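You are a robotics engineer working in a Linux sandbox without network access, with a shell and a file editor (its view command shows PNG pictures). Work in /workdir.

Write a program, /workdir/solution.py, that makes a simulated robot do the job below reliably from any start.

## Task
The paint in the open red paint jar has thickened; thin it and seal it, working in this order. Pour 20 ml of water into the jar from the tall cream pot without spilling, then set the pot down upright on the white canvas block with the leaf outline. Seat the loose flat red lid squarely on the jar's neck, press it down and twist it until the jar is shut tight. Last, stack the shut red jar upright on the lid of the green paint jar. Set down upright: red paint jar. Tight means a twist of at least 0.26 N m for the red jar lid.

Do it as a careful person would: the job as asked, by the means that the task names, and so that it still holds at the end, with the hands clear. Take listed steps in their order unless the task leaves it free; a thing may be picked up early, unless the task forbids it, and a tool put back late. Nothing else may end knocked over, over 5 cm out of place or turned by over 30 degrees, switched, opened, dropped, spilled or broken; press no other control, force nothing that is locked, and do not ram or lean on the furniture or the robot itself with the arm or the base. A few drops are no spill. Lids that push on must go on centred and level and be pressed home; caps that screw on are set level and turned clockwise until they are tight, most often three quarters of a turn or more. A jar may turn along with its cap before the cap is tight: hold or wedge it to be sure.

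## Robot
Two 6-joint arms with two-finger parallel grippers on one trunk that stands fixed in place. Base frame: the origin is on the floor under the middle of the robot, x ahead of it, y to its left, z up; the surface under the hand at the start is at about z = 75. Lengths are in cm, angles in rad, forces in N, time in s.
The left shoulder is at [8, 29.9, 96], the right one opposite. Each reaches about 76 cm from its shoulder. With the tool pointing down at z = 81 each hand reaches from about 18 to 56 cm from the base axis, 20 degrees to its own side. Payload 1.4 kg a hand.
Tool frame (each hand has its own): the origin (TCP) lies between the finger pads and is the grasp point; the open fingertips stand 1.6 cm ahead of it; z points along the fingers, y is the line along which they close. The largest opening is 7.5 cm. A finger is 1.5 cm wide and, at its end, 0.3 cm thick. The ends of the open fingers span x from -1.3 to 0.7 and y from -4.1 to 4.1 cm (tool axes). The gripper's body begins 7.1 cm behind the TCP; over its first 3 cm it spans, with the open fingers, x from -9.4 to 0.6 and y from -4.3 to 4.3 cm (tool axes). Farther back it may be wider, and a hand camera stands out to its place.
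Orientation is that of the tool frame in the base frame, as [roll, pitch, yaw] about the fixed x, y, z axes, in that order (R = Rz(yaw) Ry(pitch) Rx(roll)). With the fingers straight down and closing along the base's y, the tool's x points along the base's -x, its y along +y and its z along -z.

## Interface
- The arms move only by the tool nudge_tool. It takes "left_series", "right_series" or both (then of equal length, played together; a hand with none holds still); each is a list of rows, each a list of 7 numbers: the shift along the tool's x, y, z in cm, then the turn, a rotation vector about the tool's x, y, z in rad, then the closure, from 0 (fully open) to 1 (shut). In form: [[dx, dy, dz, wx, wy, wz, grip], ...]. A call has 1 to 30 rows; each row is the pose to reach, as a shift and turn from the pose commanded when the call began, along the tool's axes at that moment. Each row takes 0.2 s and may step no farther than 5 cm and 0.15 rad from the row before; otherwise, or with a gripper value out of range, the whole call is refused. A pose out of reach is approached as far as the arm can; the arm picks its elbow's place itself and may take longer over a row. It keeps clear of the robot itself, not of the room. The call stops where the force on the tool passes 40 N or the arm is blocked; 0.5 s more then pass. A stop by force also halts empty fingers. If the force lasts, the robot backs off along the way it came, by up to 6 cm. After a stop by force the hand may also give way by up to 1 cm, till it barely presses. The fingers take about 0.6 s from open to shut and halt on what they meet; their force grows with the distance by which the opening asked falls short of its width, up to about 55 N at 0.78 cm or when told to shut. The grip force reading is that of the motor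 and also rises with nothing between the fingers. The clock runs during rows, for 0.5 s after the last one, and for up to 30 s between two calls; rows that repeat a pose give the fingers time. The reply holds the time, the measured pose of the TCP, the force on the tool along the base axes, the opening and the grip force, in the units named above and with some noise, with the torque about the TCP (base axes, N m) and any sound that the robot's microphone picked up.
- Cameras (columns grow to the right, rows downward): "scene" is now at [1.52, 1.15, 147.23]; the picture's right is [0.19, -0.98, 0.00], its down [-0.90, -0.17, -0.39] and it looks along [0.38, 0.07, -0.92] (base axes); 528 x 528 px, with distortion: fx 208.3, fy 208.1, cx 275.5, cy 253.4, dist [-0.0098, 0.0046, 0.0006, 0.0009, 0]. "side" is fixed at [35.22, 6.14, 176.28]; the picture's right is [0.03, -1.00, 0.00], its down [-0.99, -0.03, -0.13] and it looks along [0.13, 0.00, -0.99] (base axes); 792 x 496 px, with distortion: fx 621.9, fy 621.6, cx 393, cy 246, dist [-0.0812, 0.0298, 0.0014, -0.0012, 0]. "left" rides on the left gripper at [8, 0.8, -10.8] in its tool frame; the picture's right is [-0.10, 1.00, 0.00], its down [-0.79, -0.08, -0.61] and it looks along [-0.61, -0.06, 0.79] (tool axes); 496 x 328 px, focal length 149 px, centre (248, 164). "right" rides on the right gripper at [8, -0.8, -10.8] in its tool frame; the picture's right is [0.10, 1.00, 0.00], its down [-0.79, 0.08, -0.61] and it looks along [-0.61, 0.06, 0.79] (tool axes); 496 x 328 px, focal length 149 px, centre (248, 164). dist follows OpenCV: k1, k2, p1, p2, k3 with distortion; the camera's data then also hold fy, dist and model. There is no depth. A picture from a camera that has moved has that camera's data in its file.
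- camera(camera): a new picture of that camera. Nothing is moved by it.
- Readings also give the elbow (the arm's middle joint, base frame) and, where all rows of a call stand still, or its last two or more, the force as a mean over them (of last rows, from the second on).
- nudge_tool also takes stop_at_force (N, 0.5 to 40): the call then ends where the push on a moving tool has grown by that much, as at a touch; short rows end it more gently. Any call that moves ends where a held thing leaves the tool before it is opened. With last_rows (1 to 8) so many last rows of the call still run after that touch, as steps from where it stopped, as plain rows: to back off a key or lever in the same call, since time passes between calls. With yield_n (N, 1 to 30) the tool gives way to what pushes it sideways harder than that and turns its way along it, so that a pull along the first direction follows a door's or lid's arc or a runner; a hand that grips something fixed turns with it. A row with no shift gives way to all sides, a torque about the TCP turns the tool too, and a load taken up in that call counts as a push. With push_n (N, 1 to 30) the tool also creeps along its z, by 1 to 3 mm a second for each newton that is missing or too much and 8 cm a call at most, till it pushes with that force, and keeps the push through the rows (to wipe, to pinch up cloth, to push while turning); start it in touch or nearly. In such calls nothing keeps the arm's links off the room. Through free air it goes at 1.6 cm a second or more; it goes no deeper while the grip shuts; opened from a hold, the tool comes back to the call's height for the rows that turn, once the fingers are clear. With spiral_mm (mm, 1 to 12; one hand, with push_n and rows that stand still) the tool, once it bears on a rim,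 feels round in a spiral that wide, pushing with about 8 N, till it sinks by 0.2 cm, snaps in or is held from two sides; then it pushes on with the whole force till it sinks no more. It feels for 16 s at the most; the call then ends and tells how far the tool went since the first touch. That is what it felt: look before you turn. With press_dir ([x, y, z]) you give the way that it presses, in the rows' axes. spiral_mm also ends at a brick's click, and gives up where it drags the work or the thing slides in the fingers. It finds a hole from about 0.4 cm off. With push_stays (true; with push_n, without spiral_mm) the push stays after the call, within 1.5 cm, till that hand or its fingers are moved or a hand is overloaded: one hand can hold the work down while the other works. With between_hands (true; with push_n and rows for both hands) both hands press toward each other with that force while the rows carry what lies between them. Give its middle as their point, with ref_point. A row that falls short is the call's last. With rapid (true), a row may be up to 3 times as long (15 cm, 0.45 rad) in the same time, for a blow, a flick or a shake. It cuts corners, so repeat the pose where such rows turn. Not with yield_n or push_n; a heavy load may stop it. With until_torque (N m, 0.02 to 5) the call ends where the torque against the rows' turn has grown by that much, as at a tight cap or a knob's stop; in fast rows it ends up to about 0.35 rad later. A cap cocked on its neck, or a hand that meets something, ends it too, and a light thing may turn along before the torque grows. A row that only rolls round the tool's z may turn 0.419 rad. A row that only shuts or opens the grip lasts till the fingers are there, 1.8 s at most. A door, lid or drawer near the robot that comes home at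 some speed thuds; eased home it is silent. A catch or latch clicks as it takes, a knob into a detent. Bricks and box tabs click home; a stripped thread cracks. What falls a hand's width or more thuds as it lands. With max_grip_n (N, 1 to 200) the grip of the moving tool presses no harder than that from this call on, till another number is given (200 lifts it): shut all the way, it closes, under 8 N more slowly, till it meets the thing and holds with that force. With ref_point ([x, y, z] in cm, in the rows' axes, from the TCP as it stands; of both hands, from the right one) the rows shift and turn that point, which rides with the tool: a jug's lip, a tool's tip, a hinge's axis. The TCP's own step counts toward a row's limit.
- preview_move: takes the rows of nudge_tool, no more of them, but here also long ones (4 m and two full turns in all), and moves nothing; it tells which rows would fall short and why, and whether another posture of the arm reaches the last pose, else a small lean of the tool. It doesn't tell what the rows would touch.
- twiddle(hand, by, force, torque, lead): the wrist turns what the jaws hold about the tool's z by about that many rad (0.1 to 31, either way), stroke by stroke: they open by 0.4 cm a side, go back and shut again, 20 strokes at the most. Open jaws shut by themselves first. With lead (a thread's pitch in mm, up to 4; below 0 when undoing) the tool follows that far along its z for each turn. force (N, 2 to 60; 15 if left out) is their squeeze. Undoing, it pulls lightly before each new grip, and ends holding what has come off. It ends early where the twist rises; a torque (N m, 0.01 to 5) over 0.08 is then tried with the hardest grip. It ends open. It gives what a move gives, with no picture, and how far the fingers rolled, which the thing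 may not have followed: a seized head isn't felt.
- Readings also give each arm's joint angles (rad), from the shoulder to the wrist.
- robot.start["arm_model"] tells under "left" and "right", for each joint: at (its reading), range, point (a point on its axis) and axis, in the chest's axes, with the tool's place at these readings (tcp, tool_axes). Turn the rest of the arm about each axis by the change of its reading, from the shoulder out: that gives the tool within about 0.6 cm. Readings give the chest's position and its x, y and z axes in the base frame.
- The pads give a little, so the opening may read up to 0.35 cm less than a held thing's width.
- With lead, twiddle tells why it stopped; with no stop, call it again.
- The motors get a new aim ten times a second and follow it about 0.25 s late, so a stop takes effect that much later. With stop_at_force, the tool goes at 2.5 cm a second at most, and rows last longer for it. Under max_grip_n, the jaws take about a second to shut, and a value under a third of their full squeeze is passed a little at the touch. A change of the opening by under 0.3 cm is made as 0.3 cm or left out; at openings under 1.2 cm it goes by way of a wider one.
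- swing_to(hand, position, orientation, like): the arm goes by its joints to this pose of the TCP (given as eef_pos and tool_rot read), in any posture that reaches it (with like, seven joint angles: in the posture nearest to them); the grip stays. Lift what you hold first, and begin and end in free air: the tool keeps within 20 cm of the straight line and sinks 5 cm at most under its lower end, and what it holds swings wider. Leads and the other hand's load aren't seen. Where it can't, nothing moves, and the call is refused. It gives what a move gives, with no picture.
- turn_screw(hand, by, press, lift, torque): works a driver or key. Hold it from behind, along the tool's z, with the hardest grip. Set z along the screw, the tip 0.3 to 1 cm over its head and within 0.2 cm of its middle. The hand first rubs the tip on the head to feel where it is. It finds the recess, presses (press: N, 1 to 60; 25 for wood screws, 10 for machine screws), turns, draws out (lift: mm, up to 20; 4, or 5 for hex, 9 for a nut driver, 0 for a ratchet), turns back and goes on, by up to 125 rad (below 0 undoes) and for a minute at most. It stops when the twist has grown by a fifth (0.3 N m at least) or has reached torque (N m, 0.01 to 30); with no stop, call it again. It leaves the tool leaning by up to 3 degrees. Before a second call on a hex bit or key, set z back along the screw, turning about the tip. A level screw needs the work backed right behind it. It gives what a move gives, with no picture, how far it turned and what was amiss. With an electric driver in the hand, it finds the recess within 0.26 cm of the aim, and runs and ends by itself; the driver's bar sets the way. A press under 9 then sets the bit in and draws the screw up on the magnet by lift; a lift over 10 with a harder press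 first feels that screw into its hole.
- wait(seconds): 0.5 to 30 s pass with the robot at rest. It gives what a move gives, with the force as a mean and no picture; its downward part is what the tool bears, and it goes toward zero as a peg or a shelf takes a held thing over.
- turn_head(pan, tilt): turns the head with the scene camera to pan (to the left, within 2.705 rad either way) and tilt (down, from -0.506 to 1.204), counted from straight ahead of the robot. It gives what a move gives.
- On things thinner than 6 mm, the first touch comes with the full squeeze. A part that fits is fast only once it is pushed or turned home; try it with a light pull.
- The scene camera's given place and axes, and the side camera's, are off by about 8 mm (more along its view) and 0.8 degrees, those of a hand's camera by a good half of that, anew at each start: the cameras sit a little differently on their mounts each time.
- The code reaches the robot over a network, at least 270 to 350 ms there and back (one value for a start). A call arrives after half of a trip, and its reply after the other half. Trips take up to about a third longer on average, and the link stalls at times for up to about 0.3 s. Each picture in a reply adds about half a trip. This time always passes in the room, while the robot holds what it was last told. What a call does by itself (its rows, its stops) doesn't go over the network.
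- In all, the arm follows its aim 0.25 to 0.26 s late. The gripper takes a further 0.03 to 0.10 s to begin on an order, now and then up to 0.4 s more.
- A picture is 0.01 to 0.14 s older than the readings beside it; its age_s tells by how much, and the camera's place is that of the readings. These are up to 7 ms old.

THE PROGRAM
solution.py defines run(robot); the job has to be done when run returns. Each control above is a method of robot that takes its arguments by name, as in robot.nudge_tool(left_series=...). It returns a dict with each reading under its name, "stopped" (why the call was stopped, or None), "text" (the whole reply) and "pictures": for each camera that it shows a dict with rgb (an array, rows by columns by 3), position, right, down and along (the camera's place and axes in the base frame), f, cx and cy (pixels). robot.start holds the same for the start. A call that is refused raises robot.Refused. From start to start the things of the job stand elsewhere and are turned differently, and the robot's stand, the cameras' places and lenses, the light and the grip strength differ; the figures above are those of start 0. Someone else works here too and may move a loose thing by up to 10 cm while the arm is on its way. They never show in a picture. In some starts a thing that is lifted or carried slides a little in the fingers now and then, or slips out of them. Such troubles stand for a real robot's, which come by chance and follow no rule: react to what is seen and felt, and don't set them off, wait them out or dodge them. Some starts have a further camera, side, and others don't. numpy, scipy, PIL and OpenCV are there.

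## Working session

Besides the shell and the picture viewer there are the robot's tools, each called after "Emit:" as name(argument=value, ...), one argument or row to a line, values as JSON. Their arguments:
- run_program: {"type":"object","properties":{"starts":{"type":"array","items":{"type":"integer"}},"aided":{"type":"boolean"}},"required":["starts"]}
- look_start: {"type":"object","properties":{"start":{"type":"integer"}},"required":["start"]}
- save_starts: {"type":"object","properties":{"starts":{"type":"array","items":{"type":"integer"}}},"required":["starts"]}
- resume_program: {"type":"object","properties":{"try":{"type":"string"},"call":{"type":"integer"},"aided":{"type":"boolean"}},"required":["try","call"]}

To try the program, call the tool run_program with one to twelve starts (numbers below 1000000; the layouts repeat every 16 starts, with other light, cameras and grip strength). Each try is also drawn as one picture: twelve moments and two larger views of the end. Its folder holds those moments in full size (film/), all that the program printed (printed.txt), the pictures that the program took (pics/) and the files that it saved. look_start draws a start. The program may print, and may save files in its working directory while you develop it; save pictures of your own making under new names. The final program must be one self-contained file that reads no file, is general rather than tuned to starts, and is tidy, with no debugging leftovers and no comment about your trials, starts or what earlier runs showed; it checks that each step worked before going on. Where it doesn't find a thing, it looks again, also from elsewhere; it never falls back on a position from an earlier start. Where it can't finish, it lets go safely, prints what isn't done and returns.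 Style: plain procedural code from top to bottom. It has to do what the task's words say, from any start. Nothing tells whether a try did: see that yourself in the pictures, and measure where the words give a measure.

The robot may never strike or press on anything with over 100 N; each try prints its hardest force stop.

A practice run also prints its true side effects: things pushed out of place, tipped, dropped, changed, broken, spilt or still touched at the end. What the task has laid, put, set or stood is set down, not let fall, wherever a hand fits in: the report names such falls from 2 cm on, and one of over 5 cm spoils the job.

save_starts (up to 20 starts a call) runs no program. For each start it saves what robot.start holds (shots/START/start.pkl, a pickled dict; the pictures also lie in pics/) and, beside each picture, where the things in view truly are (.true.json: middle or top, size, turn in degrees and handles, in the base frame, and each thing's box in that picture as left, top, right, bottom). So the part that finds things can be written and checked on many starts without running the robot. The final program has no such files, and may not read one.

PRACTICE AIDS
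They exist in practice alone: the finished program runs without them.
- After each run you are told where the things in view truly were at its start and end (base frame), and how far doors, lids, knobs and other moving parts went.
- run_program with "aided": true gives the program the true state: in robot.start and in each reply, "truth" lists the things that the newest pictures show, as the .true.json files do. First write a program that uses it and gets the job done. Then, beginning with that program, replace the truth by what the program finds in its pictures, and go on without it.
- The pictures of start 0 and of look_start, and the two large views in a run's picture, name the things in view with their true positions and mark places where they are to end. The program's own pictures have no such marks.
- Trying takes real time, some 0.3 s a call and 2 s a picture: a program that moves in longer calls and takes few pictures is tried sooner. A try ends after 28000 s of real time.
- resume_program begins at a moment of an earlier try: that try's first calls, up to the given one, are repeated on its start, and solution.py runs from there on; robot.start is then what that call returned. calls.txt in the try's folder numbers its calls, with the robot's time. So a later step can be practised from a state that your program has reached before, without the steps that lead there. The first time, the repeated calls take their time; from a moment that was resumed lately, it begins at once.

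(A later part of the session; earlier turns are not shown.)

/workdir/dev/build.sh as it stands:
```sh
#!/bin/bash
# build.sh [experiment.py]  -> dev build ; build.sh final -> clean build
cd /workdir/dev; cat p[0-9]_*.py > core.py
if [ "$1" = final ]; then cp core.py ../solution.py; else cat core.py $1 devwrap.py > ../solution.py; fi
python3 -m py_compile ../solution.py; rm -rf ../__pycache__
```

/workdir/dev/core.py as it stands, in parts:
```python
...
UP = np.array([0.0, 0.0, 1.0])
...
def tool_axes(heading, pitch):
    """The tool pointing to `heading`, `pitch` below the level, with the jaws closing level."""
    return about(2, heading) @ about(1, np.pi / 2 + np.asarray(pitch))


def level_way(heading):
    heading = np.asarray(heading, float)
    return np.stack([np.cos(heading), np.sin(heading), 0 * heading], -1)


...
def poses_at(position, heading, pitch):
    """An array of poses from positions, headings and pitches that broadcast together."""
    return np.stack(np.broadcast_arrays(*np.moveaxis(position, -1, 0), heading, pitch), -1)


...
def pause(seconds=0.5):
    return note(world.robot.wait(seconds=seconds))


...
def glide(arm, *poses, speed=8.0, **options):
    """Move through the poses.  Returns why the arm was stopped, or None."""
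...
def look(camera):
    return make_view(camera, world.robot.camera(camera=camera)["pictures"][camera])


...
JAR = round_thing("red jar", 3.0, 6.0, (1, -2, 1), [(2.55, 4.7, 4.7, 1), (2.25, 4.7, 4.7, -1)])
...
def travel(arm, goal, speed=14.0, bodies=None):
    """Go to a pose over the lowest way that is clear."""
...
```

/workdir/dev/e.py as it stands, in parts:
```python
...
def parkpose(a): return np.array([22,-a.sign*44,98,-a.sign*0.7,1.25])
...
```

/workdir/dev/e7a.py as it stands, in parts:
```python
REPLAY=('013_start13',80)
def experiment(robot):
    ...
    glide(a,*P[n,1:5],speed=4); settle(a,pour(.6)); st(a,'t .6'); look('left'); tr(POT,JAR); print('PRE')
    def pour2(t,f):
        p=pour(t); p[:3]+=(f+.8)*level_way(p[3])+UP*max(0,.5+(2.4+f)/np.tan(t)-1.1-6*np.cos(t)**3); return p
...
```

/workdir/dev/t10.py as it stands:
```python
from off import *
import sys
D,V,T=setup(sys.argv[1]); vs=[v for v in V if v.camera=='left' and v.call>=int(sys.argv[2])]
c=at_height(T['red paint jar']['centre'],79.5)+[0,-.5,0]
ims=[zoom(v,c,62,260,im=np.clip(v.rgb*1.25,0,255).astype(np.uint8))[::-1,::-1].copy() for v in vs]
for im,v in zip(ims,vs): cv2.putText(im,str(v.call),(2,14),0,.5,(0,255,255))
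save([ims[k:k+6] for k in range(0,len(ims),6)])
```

View /workdir/dev/m.png

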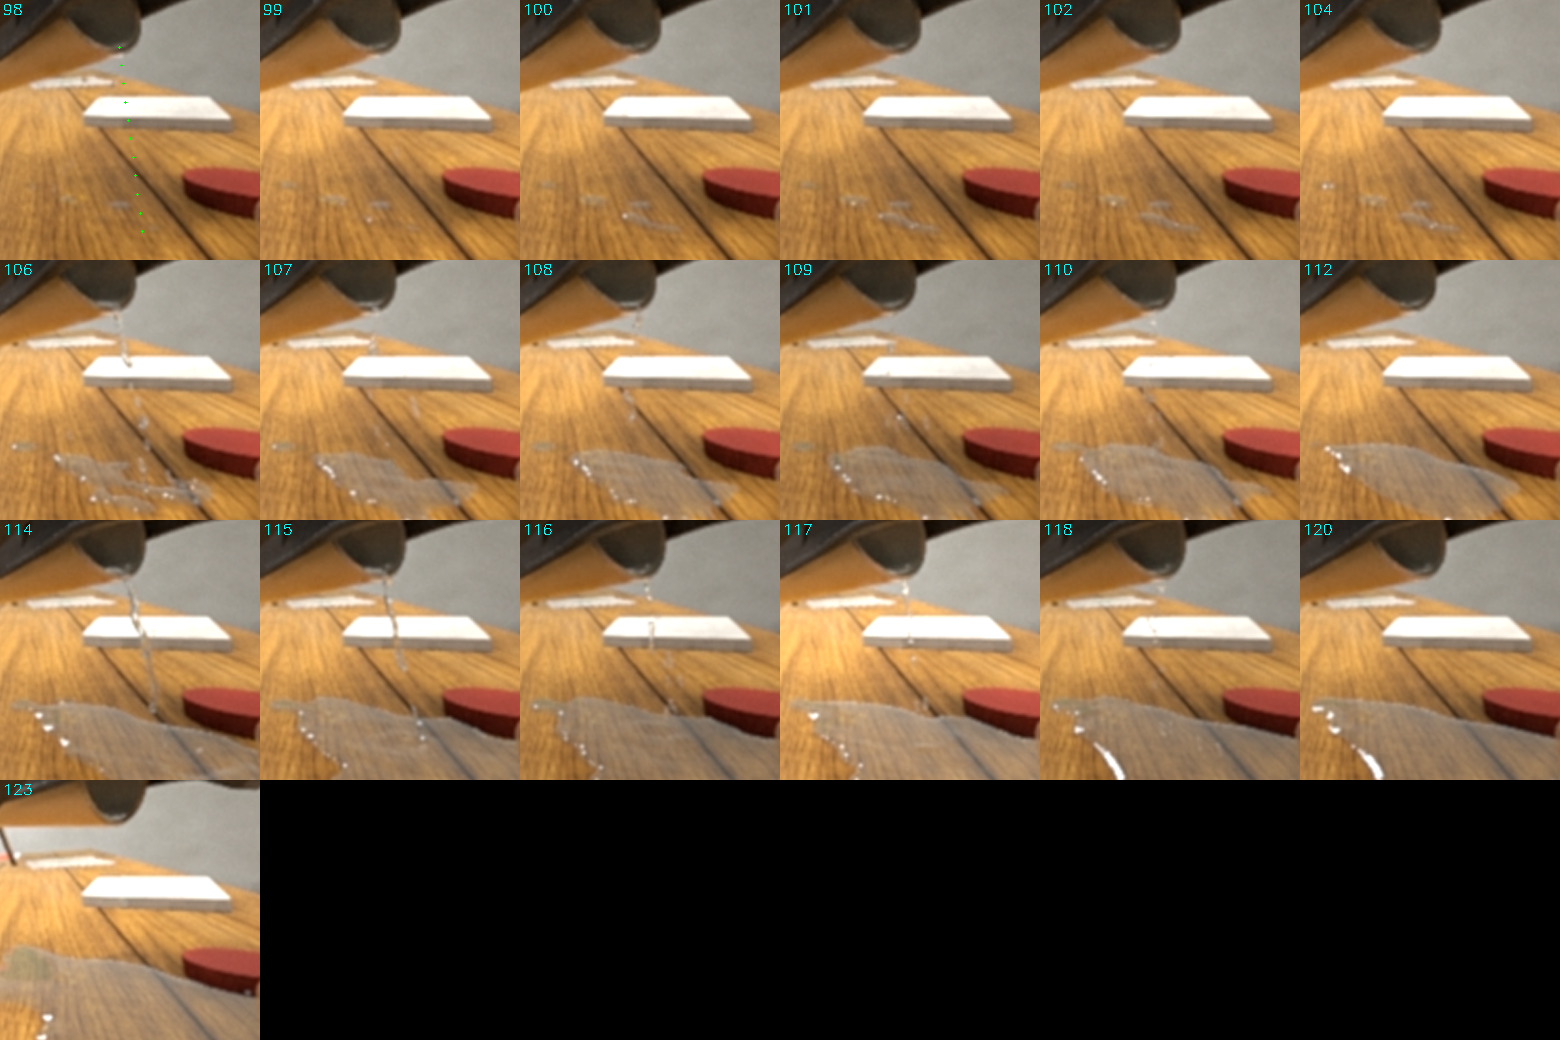

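```bash
cd /workdir/dev
python3 - <<'EOF'
s=open('e7a.py').read()
s=s[:s.index("    def pour2")]
s+='''    for t in np.r_[np.arange(.7,1.11,.1),np.arange(1.14,1.39,.03)]:
        glide(a,pour(t),speed=3); pause(1.5); look('left')
    glide(a,pour(1.2),pour(.8),pour(.4),pour(0),speed=4); look('left'); print('BACK')
    travel(a,np.array([48,-20,84,.2,.7]),speed=8)
    for side,d,rise,askew,pitch in [(-1.9,16,.8,0,1.0),(-1.9,18,.45,0,.8),(.4,17,.8,-.4,1.0),(.4,20,.3,-.6,.68),(.4,20,.05,-.7,.68)]:
        R=tool_axes(side+askew,pitch); cam=JAR.foot+3*UP-d*(np.cos(rise)*level_way(side)-np.sin(rise)*UP)
        try: travel(L,poses_at(cam-R@L.mount[0],side+askew,pitch)); pause(); look('left')
        except Trouble as e: print(e)
    travel(L,parkpose(L)); p=np.array([45,-22,88,1.3,.7]); travel(a,p); glide(a,p+[0,0,0,.3,1.7]); pause(6)
'''
s=s.replace("REPLAY=('013_start13',80)","REPLAY=('014_start13',122)")
open('e7.py','w').write(s)
EOF
cat x0.py e7.py > e.py; ./build.sh e.py
```

```text
(no output)
```

Emit:
resume_program(
  try="014_start13",
  call=122,
  aided=true,
)

```text
start 13: the program ran to its end; ended at 318 s after 25 calls; force stops 0; side effects: brush pot tipped; spilled 32 ml or g; brush pot is still touched; something was spilt; picture: runs/021_start13/film.png
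truly, at the start (base frame, cm): brush pot middle [40.4, -11.2, 80.0], turned -41.0 degrees; red paint jar middle [37.1, 8.5, 78.0], turned -173.0 degrees; leaf canvas block middle [34.2, -31.2, 75.8], turned 76.0 degrees; green paint jar middle [58.0, -9.3, 78.0], turned -45.0 degrees; red jar lid middle [37.0, -1.3, 75.7], turned 180.0 degrees; green jar lid middle [58.0, -9.3, 80.6], turned -45.0 degrees
truly, at the end (base frame, cm): brush pot middle [45.9, -21.2, 88.4], turned 1.0 degrees; red paint jar middle [37.1, 8.5, 78.0], turned -173.0 degrees; leaf canvas block middle [34.2, -31.2, 75.8], turned 76.0 degrees; green paint jar middle [58.0, -9.3, 78.0], turned -45.0 degrees; green jar lid middle [58.0, -9.3, 80.6], turned -45.0 degrees; juice cup middle [68.6, -21.0, 79.9], turned 180.0 degrees; red jar lid middle [37.0, -1.3, 75.7], turned 180.0 degrees; yellow jar lid middle [68.0, -10.5, 80.6], turned -36.0 degrees; yellow paint jar middle [68.0, -10.5, 78.0], turned -36.0 degrees; water bottle middle [78.2, -30.6, 89.4], turned 158.0 degrees; green bottle cap middle [78.2, -30.6, 103.3], turned 158.0 degrees; bottle side tripod leg middle [77.2, -48.8, 76.3], turned to -0.0 degrees (shut 0.0, open 72.0)
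truly, parts that move: bottle side tripod leg turns from 0 (shut) to 72 (open) degrees: -0 at the start, -0 to -0 on the way, -0 at the end
#125 BACK
#140   [140] left hand out of reach, approached as far as the arm can : row 3 (row 3: the arm would meet the robot's body; short by 0.8 cm and 0.017 rad)
#147 cpu 13
```

```bash
cd /workdir/dev; python3 t10.py 021_start13 123
```

```text
calibration: 105 pairs of pictures agree within 0.50 px
```

View /workdir/dev/m.png

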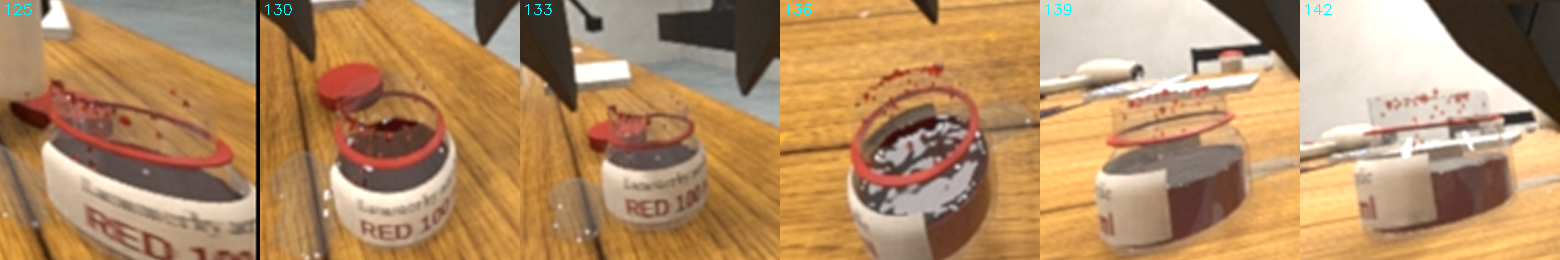

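```bash
cd /workdir/dev; ls; wc -l p*.py; cat p1_arm.py
```

```text
M_005_start0.pkl
M_005_start5.pkl
M_005_start6.pkl
P_005_start0.pkl
P_005_start5.pkl
P_005_start6.pkl
a1.py
ba.py
ba2.py
ba3.py
build.sh
cache
common.py
core.py
devwrap.py
e.py
e1.py
e2.py
e3.py
e4.py
e5.py
e6.py
e7.py
e7a.py
g_005_start0.png
g_005_start5.png
g_005_start6.png
kin.py
lib0.py
m.png
m2.png
m_side.png
mont.py
o1.py
o2.py
o_005_start0.txt
o_005_start5.txt
o_005_start6.txt
off.py
p1_arm.py
p2_cam.py
p3_find.py
p4_plan.py
p5_pour.py
t1.py
t10.py
t11.py
t12.py
t2.py
t3.py
t4.py
t5.py
t6.py
t7.py
t8.py
t9.py
x0.py
  263 p1_arm.py
  170 p2_cam.py
   47 p3_find.py
   97 p4_plan.py
   32 p5_pour.py
  609 total
"""Thin the red paint with 20 ml of water, seal the jar and stack it on the green jar.

Lengths are in cm, angles in rad, volumes in ml.  A pose is [x, y, z, heading, pitch] of the
TCP in the base frame, with the jaws closing level and the pitch counted down from the level.
"""
from types import SimpleNamespace

import cv2
import numpy as np
from scipy import ndimage
from scipy.optimize import least_squares
from scipy.spatial.distance import cdist
from scipy.spatial.transform import Rotation

TABLE = 75.0
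UP = np.array([0.0, 0.0, 1.0])
JOINTS = [0, 1, 3, 4, 5, 6]                 # the readings hold an unused third joint
FRICTION_LAG = np.array([0.004, 0.013, 0.009, 0.008, 0.0065, 0.005])
STIFFNESS = np.array([8000, 8000, 8000, 1000, 1000, 1000])      # N cm per rad
FULL_OPENING = 7.5
HEADINGS = np.arange(-18, 18) * np.pi / 18

world = SimpleNamespace()


class Trouble(Exception):
    """A step can't be done."""


# ---------------------------------------------------------------- geometry

def turn(vector):
    return Rotation.from_rotvec(vector).as_matrix()


def turn_vector(matrix):
    return Rotation.from_matrix(matrix).as_rotvec()


def about(axis, angle):
    """Rotation matrices about the x, y or z axis (0, 1, 2), for one angle or many."""
    angle = np.asarray(angle, float)
    i, j = (axis + 1) % 3, (axis + 2) % 3
    matrix = np.zeros(angle.shape + (3, 3))
    matrix[..., axis, axis] = 1
    matrix[..., i, i] = matrix[..., j, j] = np.cos(angle)
    matrix[..., j, i] = np.sin(angle)
    matrix[..., i, j] = -np.sin(angle)
    return matrix


def tool_axes(heading, pitch):
    """The tool pointing to `heading`, `pitch` below the level, with the jaws closing level."""
    return about(2, heading) @ about(1, np.pi / 2 + np.asarray(pitch))


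def level_way(heading):
    heading = np.asarray(heading, float)
    return np.stack([np.cos(heading), np.sin(heading), 0 * heading], -1)


def heading_of(vector):
    return np.arctan2(vector[..., 1], vector[..., 0])


def wrapped(angle):
    return (angle + np.pi) % (2 * np.pi) - np.pi


def length(vector):
    return np.linalg.norm(vector, axis=-1)


def at_height(place, z):
    return np.array([place[0], place[1], z], float)


def poses_at(position, heading, pitch):
    """An array of poses from positions, headings and pitches that broadcast together."""
    return np.stack(np.broadcast_arrays(*np.moveaxis(position, -1, 0), heading, pitch), -1)


def moved(poses, up=0.0, back=0.0):
    """Poses raised by `up` and drawn back along the fingers by `back`."""
    position = poses[..., :3] + up * UP - back * tool_axes(poses[..., 3], poses[..., 4])[..., 2]
    return poses_at(position, poses[..., 3], poses[..., 4])


# ---------------------------------------------------------------- the arms

def make_arm(name, start):
    """Link lengths, state and (so far zero) corrections of one arm."""
    model = start["arm_model"][name]
    points, at = np.array(model["point"]), np.array(model["at"])
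    axes, tcp = np.array(model["tool_axes"]).T, np.array(model["tcp"])
    wrist = points[6] + axes[:, 2] * ((points[5] - points[6]) @ axes[:, 2])
    forearm = points[4] - points[3]
    sign = model["axis"][0][2]
    arm = SimpleNamespace(
        name=name, sign=sign, limits=np.array(model["range"])[JOINTS].T,
        base=at_height(points[0], 0) + start["chest position"], shoulder=length((points[1] - points[0])[:2]),
        upper=length(points[3] - points[1]), fore=length(forearm), link=length(wrist - points[4]),
        bend=at[1] + at[3] - np.arctan2(forearm @ level_way(sign * at[0]), forearm[2]),
        tip=axes.T @ (tcp - wrist), offsets=np.zeros(6), sag=0.0, droop=np.zeros(6), weight=0.0, closure=0.0, load=None)
    read_arm(arm, start)
    arm.aim = arm.joints
    picture = start["pictures"][name]
    position, axes = forward(arm, arm.joints, true=False)
    arm.read_mount = arm.mount = (axes.T @ (picture["position"] - position), axes.T @ camera_axes(picture))
    return arm


def read_arm(arm, reply):
    axes = Rotation.from_euler("xyz", reply[arm.name + "_tool_rot"]).as_matrix()
    arm.joints = inverse(arm, np.array(reply[arm.name + "_eef_pos"]), axes, true=False)[0]
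    arm.opening = reply[arm.name + "_gripper_width"]
    arm.force = np.array(reply[arm.name + "_ft_force"])
    arm.torque = np.array(reply[arm.name + "_ft_torque"])


def skeleton(arm, joints, true=True):
    """Elbow, forearm's end, wrist, TCP and tool axes for joint readings (one set or many)."""
    q = np.moveaxis(joints + arm.offsets * true, -1, 0)
    out = level_way(arm.sign * q[0])
    elbow, forearm_end, wrist = [
        size * (np.sin(angle)[..., None] * out + np.cos(angle)[..., None] * UP)
        for size, angle in ((arm.upper, q[1]), (arm.fore, q[1] + q[2] - arm.bend), (arm.link, q[1] + q[2] + q[3]))]
    elbow = elbow + arm.base + arm.shoulder * out + arm.sag * true * UP
    forearm_end = forearm_end + elbow
    wrist = wrist + forearm_end
    axes = (about(2, arm.sign * q[0]) @ about(1, q[1] + q[2] + q[3])
            @ about(0, arm.sign * (q[4] - np.pi / 2)) @ about(2, arm.sign * q[5]))
    return elbow, forearm_end, wrist, wrist + axes @ arm.tip, axes


def forward(arm, joints, true=True):
    return skeleton(arm, joints, true)[3:]


def pose_of(arm):
    position, axes = forward(arm, arm.joints)
    heading = heading_of(axes[:, 1]) - np.pi / 2
    return np.r_[position, heading, np.arctan2(-axes[2, 2], axes[:, 2] @ level_way(heading))]


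def inverse(arm, position, axes, true=True):
    """Joint readings for poses (one or many), and how far (rad) they stay from the joints' ends."""
    wrist = position - axes @ arm.tip - arm.base - arm.sag * true * UP
    yaw = heading_of(wrist)
    local = about(2, -yaw) @ axes
    pitch = np.arctan2(local[..., 0, 2], local[..., 2, 2]) % (2 * np.pi)
    out = length(wrist[..., :2]) - arm.shoulder - arm.link * np.sin(pitch)
    up = wrist[..., 2] - arm.link * np.cos(pitch)
    cosine = (out ** 2 + up ** 2 - arm.upper ** 2 - arm.fore ** 2) / (2 * arm.upper * arm.fore)
    fold = np.arccos(np.clip(cosine, -1, 1))
    lean = np.arctan2(out, up) - np.arctan2(arm.fore * np.sin(fold), arm.upper + arm.fore * np.cos(fold))
    joints = np.stack([arm.sign * yaw, lean, fold + arm.bend, pitch - lean - fold - arm.bend,
                       np.pi / 2 - arm.sign * np.arcsin(np.clip(local[..., 1, 2], -1, 1)),
                       arm.sign * np.arctan2(local[..., 1, 0], local[..., 1, 1])], -1) - arm.offsets * true
    room = np.minimum(joints - arm.limits[0], arm.limits[1] - joints).min(-1)
    return joints, np.minimum(room, np.where(cosine < 1, fold - 0.15, -1))


def joints_for(arm, poses):
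    return inverse(arm, poses[..., :3], tool_axes(poses[..., 3], poses[..., 4]))


# ---------------------------------------------------------------- moving

def note(reply):
    for arm in world.arms:
        read_arm(arm, reply)
    return reply


def pause(seconds=0.5):
    return note(world.robot.wait(seconds=seconds))


def droop(arm, joints):
    """How far the joints must be aimed beyond a posture to bear the weight in the hand."""
    heights = forward(arm, joints + np.r_[np.zeros((1, 6)), 1e-4 * np.eye(6)])[0][:, 2]
    return arm.weight * (heights[1:] - heights[0]) / 1e-4 / STIFFNESS


def follow(arm, path, **options):
    """Run through joint readings, one a row, leading each joint by its friction lag and its droop.

    Returns why the arm was stopped, or None.
    """
    path = np.atleast_2d(path)
    for first in range(0, len(path), 30):
        position, axes = forward(arm, arm.aim, true=False)
        before, rows = arm.joints, []
        strain = arm.aim - arm.joints - arm.droop
        lag = np.clip(strain, -FRICTION_LAG, FRICTION_LAG)
        strain = np.clip(strain - lag, -400 / STIFFNESS * 0.3, 400 / STIFFNESS * 0.3)
        for joints in path[first:first + 30]:
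            lag = np.clip(lag + 4 * (joints - before), -FRICTION_LAG, FRICTION_LAG)
            before = joints
            arm.droop = arm.droop + np.clip(droop(arm, joints) - arm.droop, -0.02, 0.02)
            arm.aim = np.clip(joints + lag + strain + arm.droop, *arm.limits)
            there, turned = forward(arm, arm.aim, true=False)
            rows.append([*(axes.T @ (there - position)), *turn_vector(axes.T @ turned), arm.closure])
        reply = note(world.robot.nudge_tool(**{arm.name + "_series": np.array(rows).tolist()}, **options))
        if reply["stopped"] or "push_n" in options:
            arm.aim = arm.joints + arm.droop
        if reply["stopped"]:
            return reply["stopped"]
    return None


def timed(arm, path, speed):
    """Resample a joint path into rows of about `speed` cm a second, easing in and out."""
    position, axes = forward(arm, path, true=False)
    swing = length(turn_vector(axes[1:] @ axes[:-1].transpose(0, 2, 1)))
    steps = np.maximum(length(np.diff(position, axis=0)), 30 * swing) + 1e-6
    way = np.r_[0, np.cumsum(steps)]
    count = int(np.ceil(way[-1] / (0.2 * speed)))
    paces = np.ones(1) if count == 1 else np.minimum(np.minimum(np.arange(1, count + 3), np.arange(count + 2, 0, -1)), 3)
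    marks = way[-1] * np.cumsum(paces) / paces.sum()
    return np.stack([np.interp(marks, way, column) for column in path.T], -1)


def route(arm, poses):
    """Poses every 2 cm or so through waypoints, swinging about the shoulder in between."""
    poses = np.array(poses)
    bearing = heading_of(poses[:, :3] - arm.base)
    polar = np.c_[length(poses[:, :2] - arm.base[:2]), bearing, poses[:, 2], wrapped(poses[:, 3] - bearing), poses[:, 4]]
    counts = 2 + (length(np.diff(polar, axis=0) * (1, 40, 1, 15, 15)) / 2).astype(int)
    pieces = [np.linspace(a, b, count)[1:] for a, b, count in zip(polar, polar[1:], counts)]
    reach, bearing, z, heading, pitch = np.concatenate([polar[:1], *pieces]).T
    return np.c_[arm.base[:2] + reach[:, None] * level_way(bearing)[:, :2], z, heading + bearing, pitch]


def glide(arm, *poses, speed=8.0, **options):
    """Move through the poses.  Returns why the arm was stopped, or None."""
    path, room = joints_for(arm, route(arm, [pose_of(arm), *poses]))
    if room[1:].min() < -0.03:
        raise Trouble(f"the {arm.name} hand can't reach {np.round(poses[-1][:3], 1)}")
    path[0] = arm.joints
    return follow(arm, timed(arm, path, speed), **options)


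def miss_of(arm, pose):
    """How far the hand is from a pose, counting 0.1 rad as 1 cm."""
    position, axes = forward(arm, arm.joints)
    return max(length(position - pose[:3]), 10 * length(turn_vector(axes @ tool_axes(*pose[3:]).T)))


def settle(arm, pose, within=0.15, tries=4):
    """Creep onto a nearby pose against the joints' friction.  Returns the miss that is left."""
    for _ in range(tries):
        if not within < miss_of(arm, pose) < 1.5 or glide(arm, pose, speed=5.0):
            break
    return miss_of(arm, pose)


def set_jaws(arm, opening, force=200):
    arm.closure = float(np.clip(1 - opening / FULL_OPENING, 0, 1))
    note(world.robot.nudge_tool(**{arm.name + "_series": [[0, 0, 0, 0, 0, 0, arm.closure]]}, max_grip_n=force))
```

```bash
cd /workdir/dev; cat p2_cam.py p3_find.py
```

```text
# ---------------------------------------------------------------- cameras

def camera_axes(picture):
    return Rotation.from_matrix(np.stack([picture["right"], picture["down"], picture["along"]], 1)).as_matrix()


def make_view(camera, picture):
    """A picture with its lens and its camera's pose, as given and as corrected."""
    view = SimpleNamespace(
        camera=camera, rgb=np.ascontiguousarray(picture["rgb"]), given=(np.array(picture["position"]), camera_axes(picture)),
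        focal=np.array([picture["f"], picture.get("fy", picture["f"])]), middle=np.array([picture["cx"], picture["cy"]]) - 0.5,
        dist=np.array(picture.get("dist", np.zeros(5)), float), arm=getattr(world, camera, None))
    if view.arm:
        axes = view.given[1] @ view.arm.read_mount[1].T
        view.joints = inverse(view.arm, view.given[0] - axes @ view.arm.read_mount[0], axes, true=False)[0]
    place_view(view)
    return view


def place_view(view):
    if view.arm:
        position, axes = forward(view.arm, view.joints)
        view.position, view.axes = position + axes @ view.arm.mount[0], axes @ view.arm.mount[1]
    else:
        view.position = view.given[0] + view.given[1] @ world.head_error[:3]
        view.axes = view.given[1] @ turn(world.head_error[3:])


def look(camera):
    return make_view(camera, world.robot.camera(camera=camera)["pictures"][camera])


def project(view, points):
    """Pixels of points in the base frame; those behind the camera land far outside the picture."""
    local = (points - view.position) @ view.axes
    depth = np.maximum(local[..., 2], 1e-3)
    x, y = np.clip(local[..., 0] / depth, -9, 9), np.clip(local[..., 1] / depth, -9, 9)
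    k1, k2, p1, p2, k3 = view.dist
    r2 = x * x + y * y
    scale = 1 + r2 * (k1 + r2 * (k2 + r2 * k3))
    bent = np.stack([x * scale + 2 * p1 * x * y + p2 * (r2 + 2 * x * x),
                     y * scale + 2 * p2 * x * y + p1 * (r2 + 2 * y * y)], -1)
    return np.where(local[..., 2:] > 0.5, bent * view.focal + view.middle, -1e4)


def sample(image, pixels):
    """Image values at a 2-D array of pixel places; zero outside the picture."""
    return cv2.remap(image, pixels.astype(np.float32), None, cv2.INTER_LINEAR)


def plane_grid(low, high, step, z):
    x, y = np.meshgrid(np.arange(low[0], high[0], step), np.arange(low[1], high[1], step), indexing="ij")
    return np.stack([x, y, np.full_like(x, z)], -1)


def tints(rgb):
    """Logarithms of red over green and of blue over green."""
    logs = np.log(rgb.astype(np.float32) + 8)
    return logs[..., 0] - logs[..., 1], logs[..., 2] - logs[..., 1]


def wood_mask(rgb):
    red, blue = tints(cv2.GaussianBlur(rgb, (0, 0), 1.2))
    return (red > 0.1) & (red < 0.62) & (blue < -0.33) & (blue < 0.1 - 1.1 * red)


# ---------------------------------------------------------------- self-calibration

def table_features(view):
    """Marks in the table's grain: places on the table, rays in the camera's axes, descriptors."""
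    low, step = np.array([15.0, -55.0]), 0.14
    grid = plane_grid(low, (90, 55), step, TABLE)
    pixels = project(view, grid)
    grey = cv2.remap(cv2.cvtColor(view.rgb, cv2.COLOR_RGB2GRAY), pixels.astype(np.float32), None, cv2.INTER_CUBIC)
    usable = cv2.erode(wood_mask(view.rgb).astype(np.uint8), np.ones((5, 5)), borderValue=0)
    usable = sample(usable, pixels) * (view.position[2] - TABLE > 0.35 * length(grid - view.position))
    marks, descriptors = cv2.SIFT_create(2000, contrastThreshold=0.012, edgeThreshold=20).detectAndCompute(grey, usable)
    places = low + step * (np.array([mark.pt[::-1] for mark in marks]).reshape(-1, 2) - 0.25)
    rays = (np.c_[places, np.full(len(places), TABLE)] - view.position) @ view.axes
    return places, rays / rays[:, 2:], descriptors


def match_features(first, second, reach):
    """Rays to the marks that two pictures share, or None."""
    if min(len(first[0]), len(second[0])) < 20:
        return None
    a, b = first[2], second[2]
    unlike = (a * a).sum(1)[:, None] + (b * b).sum(1) - 2 * a @ b.T
    unlike[cdist(first[0], second[0]) > reach] = 1e9
    best = np.argpartition(unlike, 1, axis=1)[:, :2]
    scores = np.take_along_axis(unlike, best, 1)
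    i = np.flatnonzero((scores[:, 0] < 0.68 * scores[:, 1]) & (scores[:, 1] < 1e9))
    j = best[i, 0]
    if len(i) < 15:
        return None
    mapping, agree = cv2.findHomography(first[0][i], second[0][j], cv2.RANSAC, 0.25)
    if mapping is None or agree.sum() < 15:
        return None
    keep = np.flatnonzero(agree)[:80]
    return first[1][i[keep]], second[1][j[keep]]


def transfer_error(first, second, rays, seen):
    """Pixel errors of table marks carried over from one camera pose to another."""
    ways = rays @ first.axes.T
    local = (first.position + ways * ((TABLE - first.position[2]) / ways[:, 2:]) - second.position) @ second.axes
    return (local[:, :2] / local[:, 2:] - seen[:, :2]) * second.focal


def apply_errors(errors, views):
    """Set both arms' joint offsets, sag and camera mounts, the head camera's error, and each picture's play."""
    for arm, part in zip(world.arms, errors[:26].reshape(2, 13)):
        arm.offsets, arm.sag = part[:6], part[6]
        arm.mount = (arm.read_mount[0] + part[7:10], turn(part[10:]) @ arm.read_mount[1])
    world.head_error = errors[26:32]
    for view, play in zip(views, errors[32:].reshape(-1, 6)):
        place_view(view)
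        view.position, view.axes = view.position + play[:3], turn(play[3:]) @ view.axes


def fit_errors(views, pairs, errors):
    """Gauss-Newton fit of the errors that make the shared marks agree.  Returns them and the median miss."""
    spread = np.r_[([0.007, 0.008, 0.01, 0.05, 0.05, 0.06, 0.15, 0.5, 0.2, 0.7] + [0.006] * 3) * 2,
                   0.6, 0.6, 1.0, [0.012] * 3, ([0.07] * 3 + [0.003] * 3) * len(views)]
    for tolerance in (20, 8, 3, 1.2, 0.7, 0.7):
        poses = []
        for nudge in np.r_[np.eye(32, len(errors)) * 1e-5, np.zeros((1, len(errors)))]:
            apply_errors(errors + nudge, views)
            poses.append([(view.position, view.axes) for view in views])
        slopes = np.zeros((len(views), 6, len(errors)))
        for n, view in enumerate(views):
            slopes[n, :, :32] = np.array([np.r_[pose[n][0] - view.position, turn_vector(pose[n][1] @ view.axes.T)]
                                          for pose in poses[:32]]).T / 1e-5
            slopes[n, :, 32 + 6 * n:38 + 6 * n] = np.eye(6)
        normal, pull, misses = np.diag(spread ** -2), errors / spread ** 2, []
        for (i, j), (rays, seen) in pairs.items():
            miss = transfer_error(views[i], views[j], rays, seen)
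            changes = [transfer_error(shifted(views[i], step[:6]), shifted(views[j], step[6:]), rays, seen) - miss
                       for step in np.eye(12) * 1e-5]
            slope = np.stack(changes, -1).reshape(-1, 12) / 1e-5
            weighted = slope.T / np.repeat(1 + (length(miss) / tolerance) ** 2, 2)
            chain = np.r_[slopes[i], slopes[j]]
            normal += chain.T @ (weighted @ slope) @ chain
            pull += chain.T @ (weighted @ miss.ravel())
            misses.append(length(miss))
        errors = errors - np.linalg.solve(normal, pull)
    apply_errors(errors, views)
    return errors, np.median(np.concatenate(misses))


def shifted(view, step):
    return SimpleNamespace(position=view.position + step[:3], axes=turn(step[3:]) @ view.axes, focal=view.focal)


def calibrate(views):
    """Find where the hands and cameras truly are from the table's grain.  Returns whether that worked."""
    errors = np.zeros(32 + 6 * len(views))
    apply_errors(errors, views)
    for reach in (9.0, 2.0):
        features = [table_features(view) for view in views]
        pairs = {(i, j): match_features(features[i], features[j], reach) for i in range(len(views)) for j in range(i)}
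        pairs = {key: pair for key, pair in pairs.items() if pair}
        if not pairs:
            return False
        errors, miss = fit_errors(views, pairs, errors)
    links = [sum(n in key for key in pairs) for n in range(len(views))]
    print(f"calibration: {len(pairs)} pairs of pictures agree within {miss:.2f} px")
    return miss < 1 and all(sum(view.arm is arm and count > 1 for view, count in zip(views, links)) >= 5 for arm in world.arms)


# ---------------------------------------------------------------- finding things

def round_thing(name, radius, height, mix, rims):
    """`mix` weighs the colours that set the thing off; a rim is (radius, far height, near height, sign)."""
    return SimpleNamespace(name=name, radius=radius, height=height, mix=mix, rims=rims, foot=None, half=(0, 0), yaw=0.0)


LID = round_thing("red lid", 2.55, 1.4, (1, -2, 1), [(2.55, 1.4, 0.0, 1)])
JAR = round_thing("red jar", 3.0, 6.0, (1, -2, 1), [(2.55, 4.7, 4.7, 1), (2.25, 4.7, 4.7, -1)])
POT = round_thing("pot", 3.55, 10.0, (0, 0, 1), [(3.55, 10, 10, 1), (3.15, 10, 10, -1)])
GREEN = round_thing("green jar", 3.0, 6.3, (-1, 1.5, -0.5), [(2.55, 6.3, 6.3, 1)])
CANVAS = SimpleNamespace(name="leaf canvas", radius=0.0, height=1.6, foot=None, half=(9.0, 6.5), yaw=0.0)
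AROUND = level_way(np.arange(48) * np.pi / 24)


def slopes_of(view, mix, blur=0.9):
    image = view.rgb.astype(np.float32) @ np.float32(mix)
    return np.stack([ndimage.gaussian_filter(image, blur, order=order) for order in ((0, 1), (1, 0))], -1)


def sample_finely(image, pixels):
    places = np.moveaxis(pixels, -1, 0)[::-1]
    return np.stack([ndimage.map_coordinates(plane, places, order=1) for plane in np.moveaxis(image, -1, 0)], -1)


def rim_scores(view, slopes, feet, rims):
    """How well (up to 1) the picture's edges follow the rims of a thing standing at each of `feet`."""
    middle, scores = feet.mean(0), []
    for radius, far, near, sign in rims:
        rim = radius * AROUND + np.where(AROUND @ (view.position - middle) > radius, near, far)[:, None] * UP
        along = project(view, middle + rim + 0.01 * np.cross(UP, AROUND)) - project(view, middle + rim)
        outward = along[:, ::-1] * (-1, 1) / (length(along)[:, None] + 1e-9)
        rise = (sample_finely(slopes, project(view, feet[:, None] + rim)) * outward).sum(-1)
        scores.append(np.tanh(-sign * rise / 15).mean(1))
    return np.mean(scores, 0)


def locate(view, thing, guess, reach=2.5):
    """The best place for the foot of a round thing near `guess`, and its score."""
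    slopes = slopes_of(view, thing.mix)
    for span, step in ((reach, 0.12), (0.2, 0.02)):
        feet = plane_grid(guess - span, guess + span + step / 2, step, guess[2]).reshape(-1, 3)
        scores = rim_scores(view, slopes, feet, thing.rims)
        guess = feet[scores.argmax()]
    return guess, scores.max()
```

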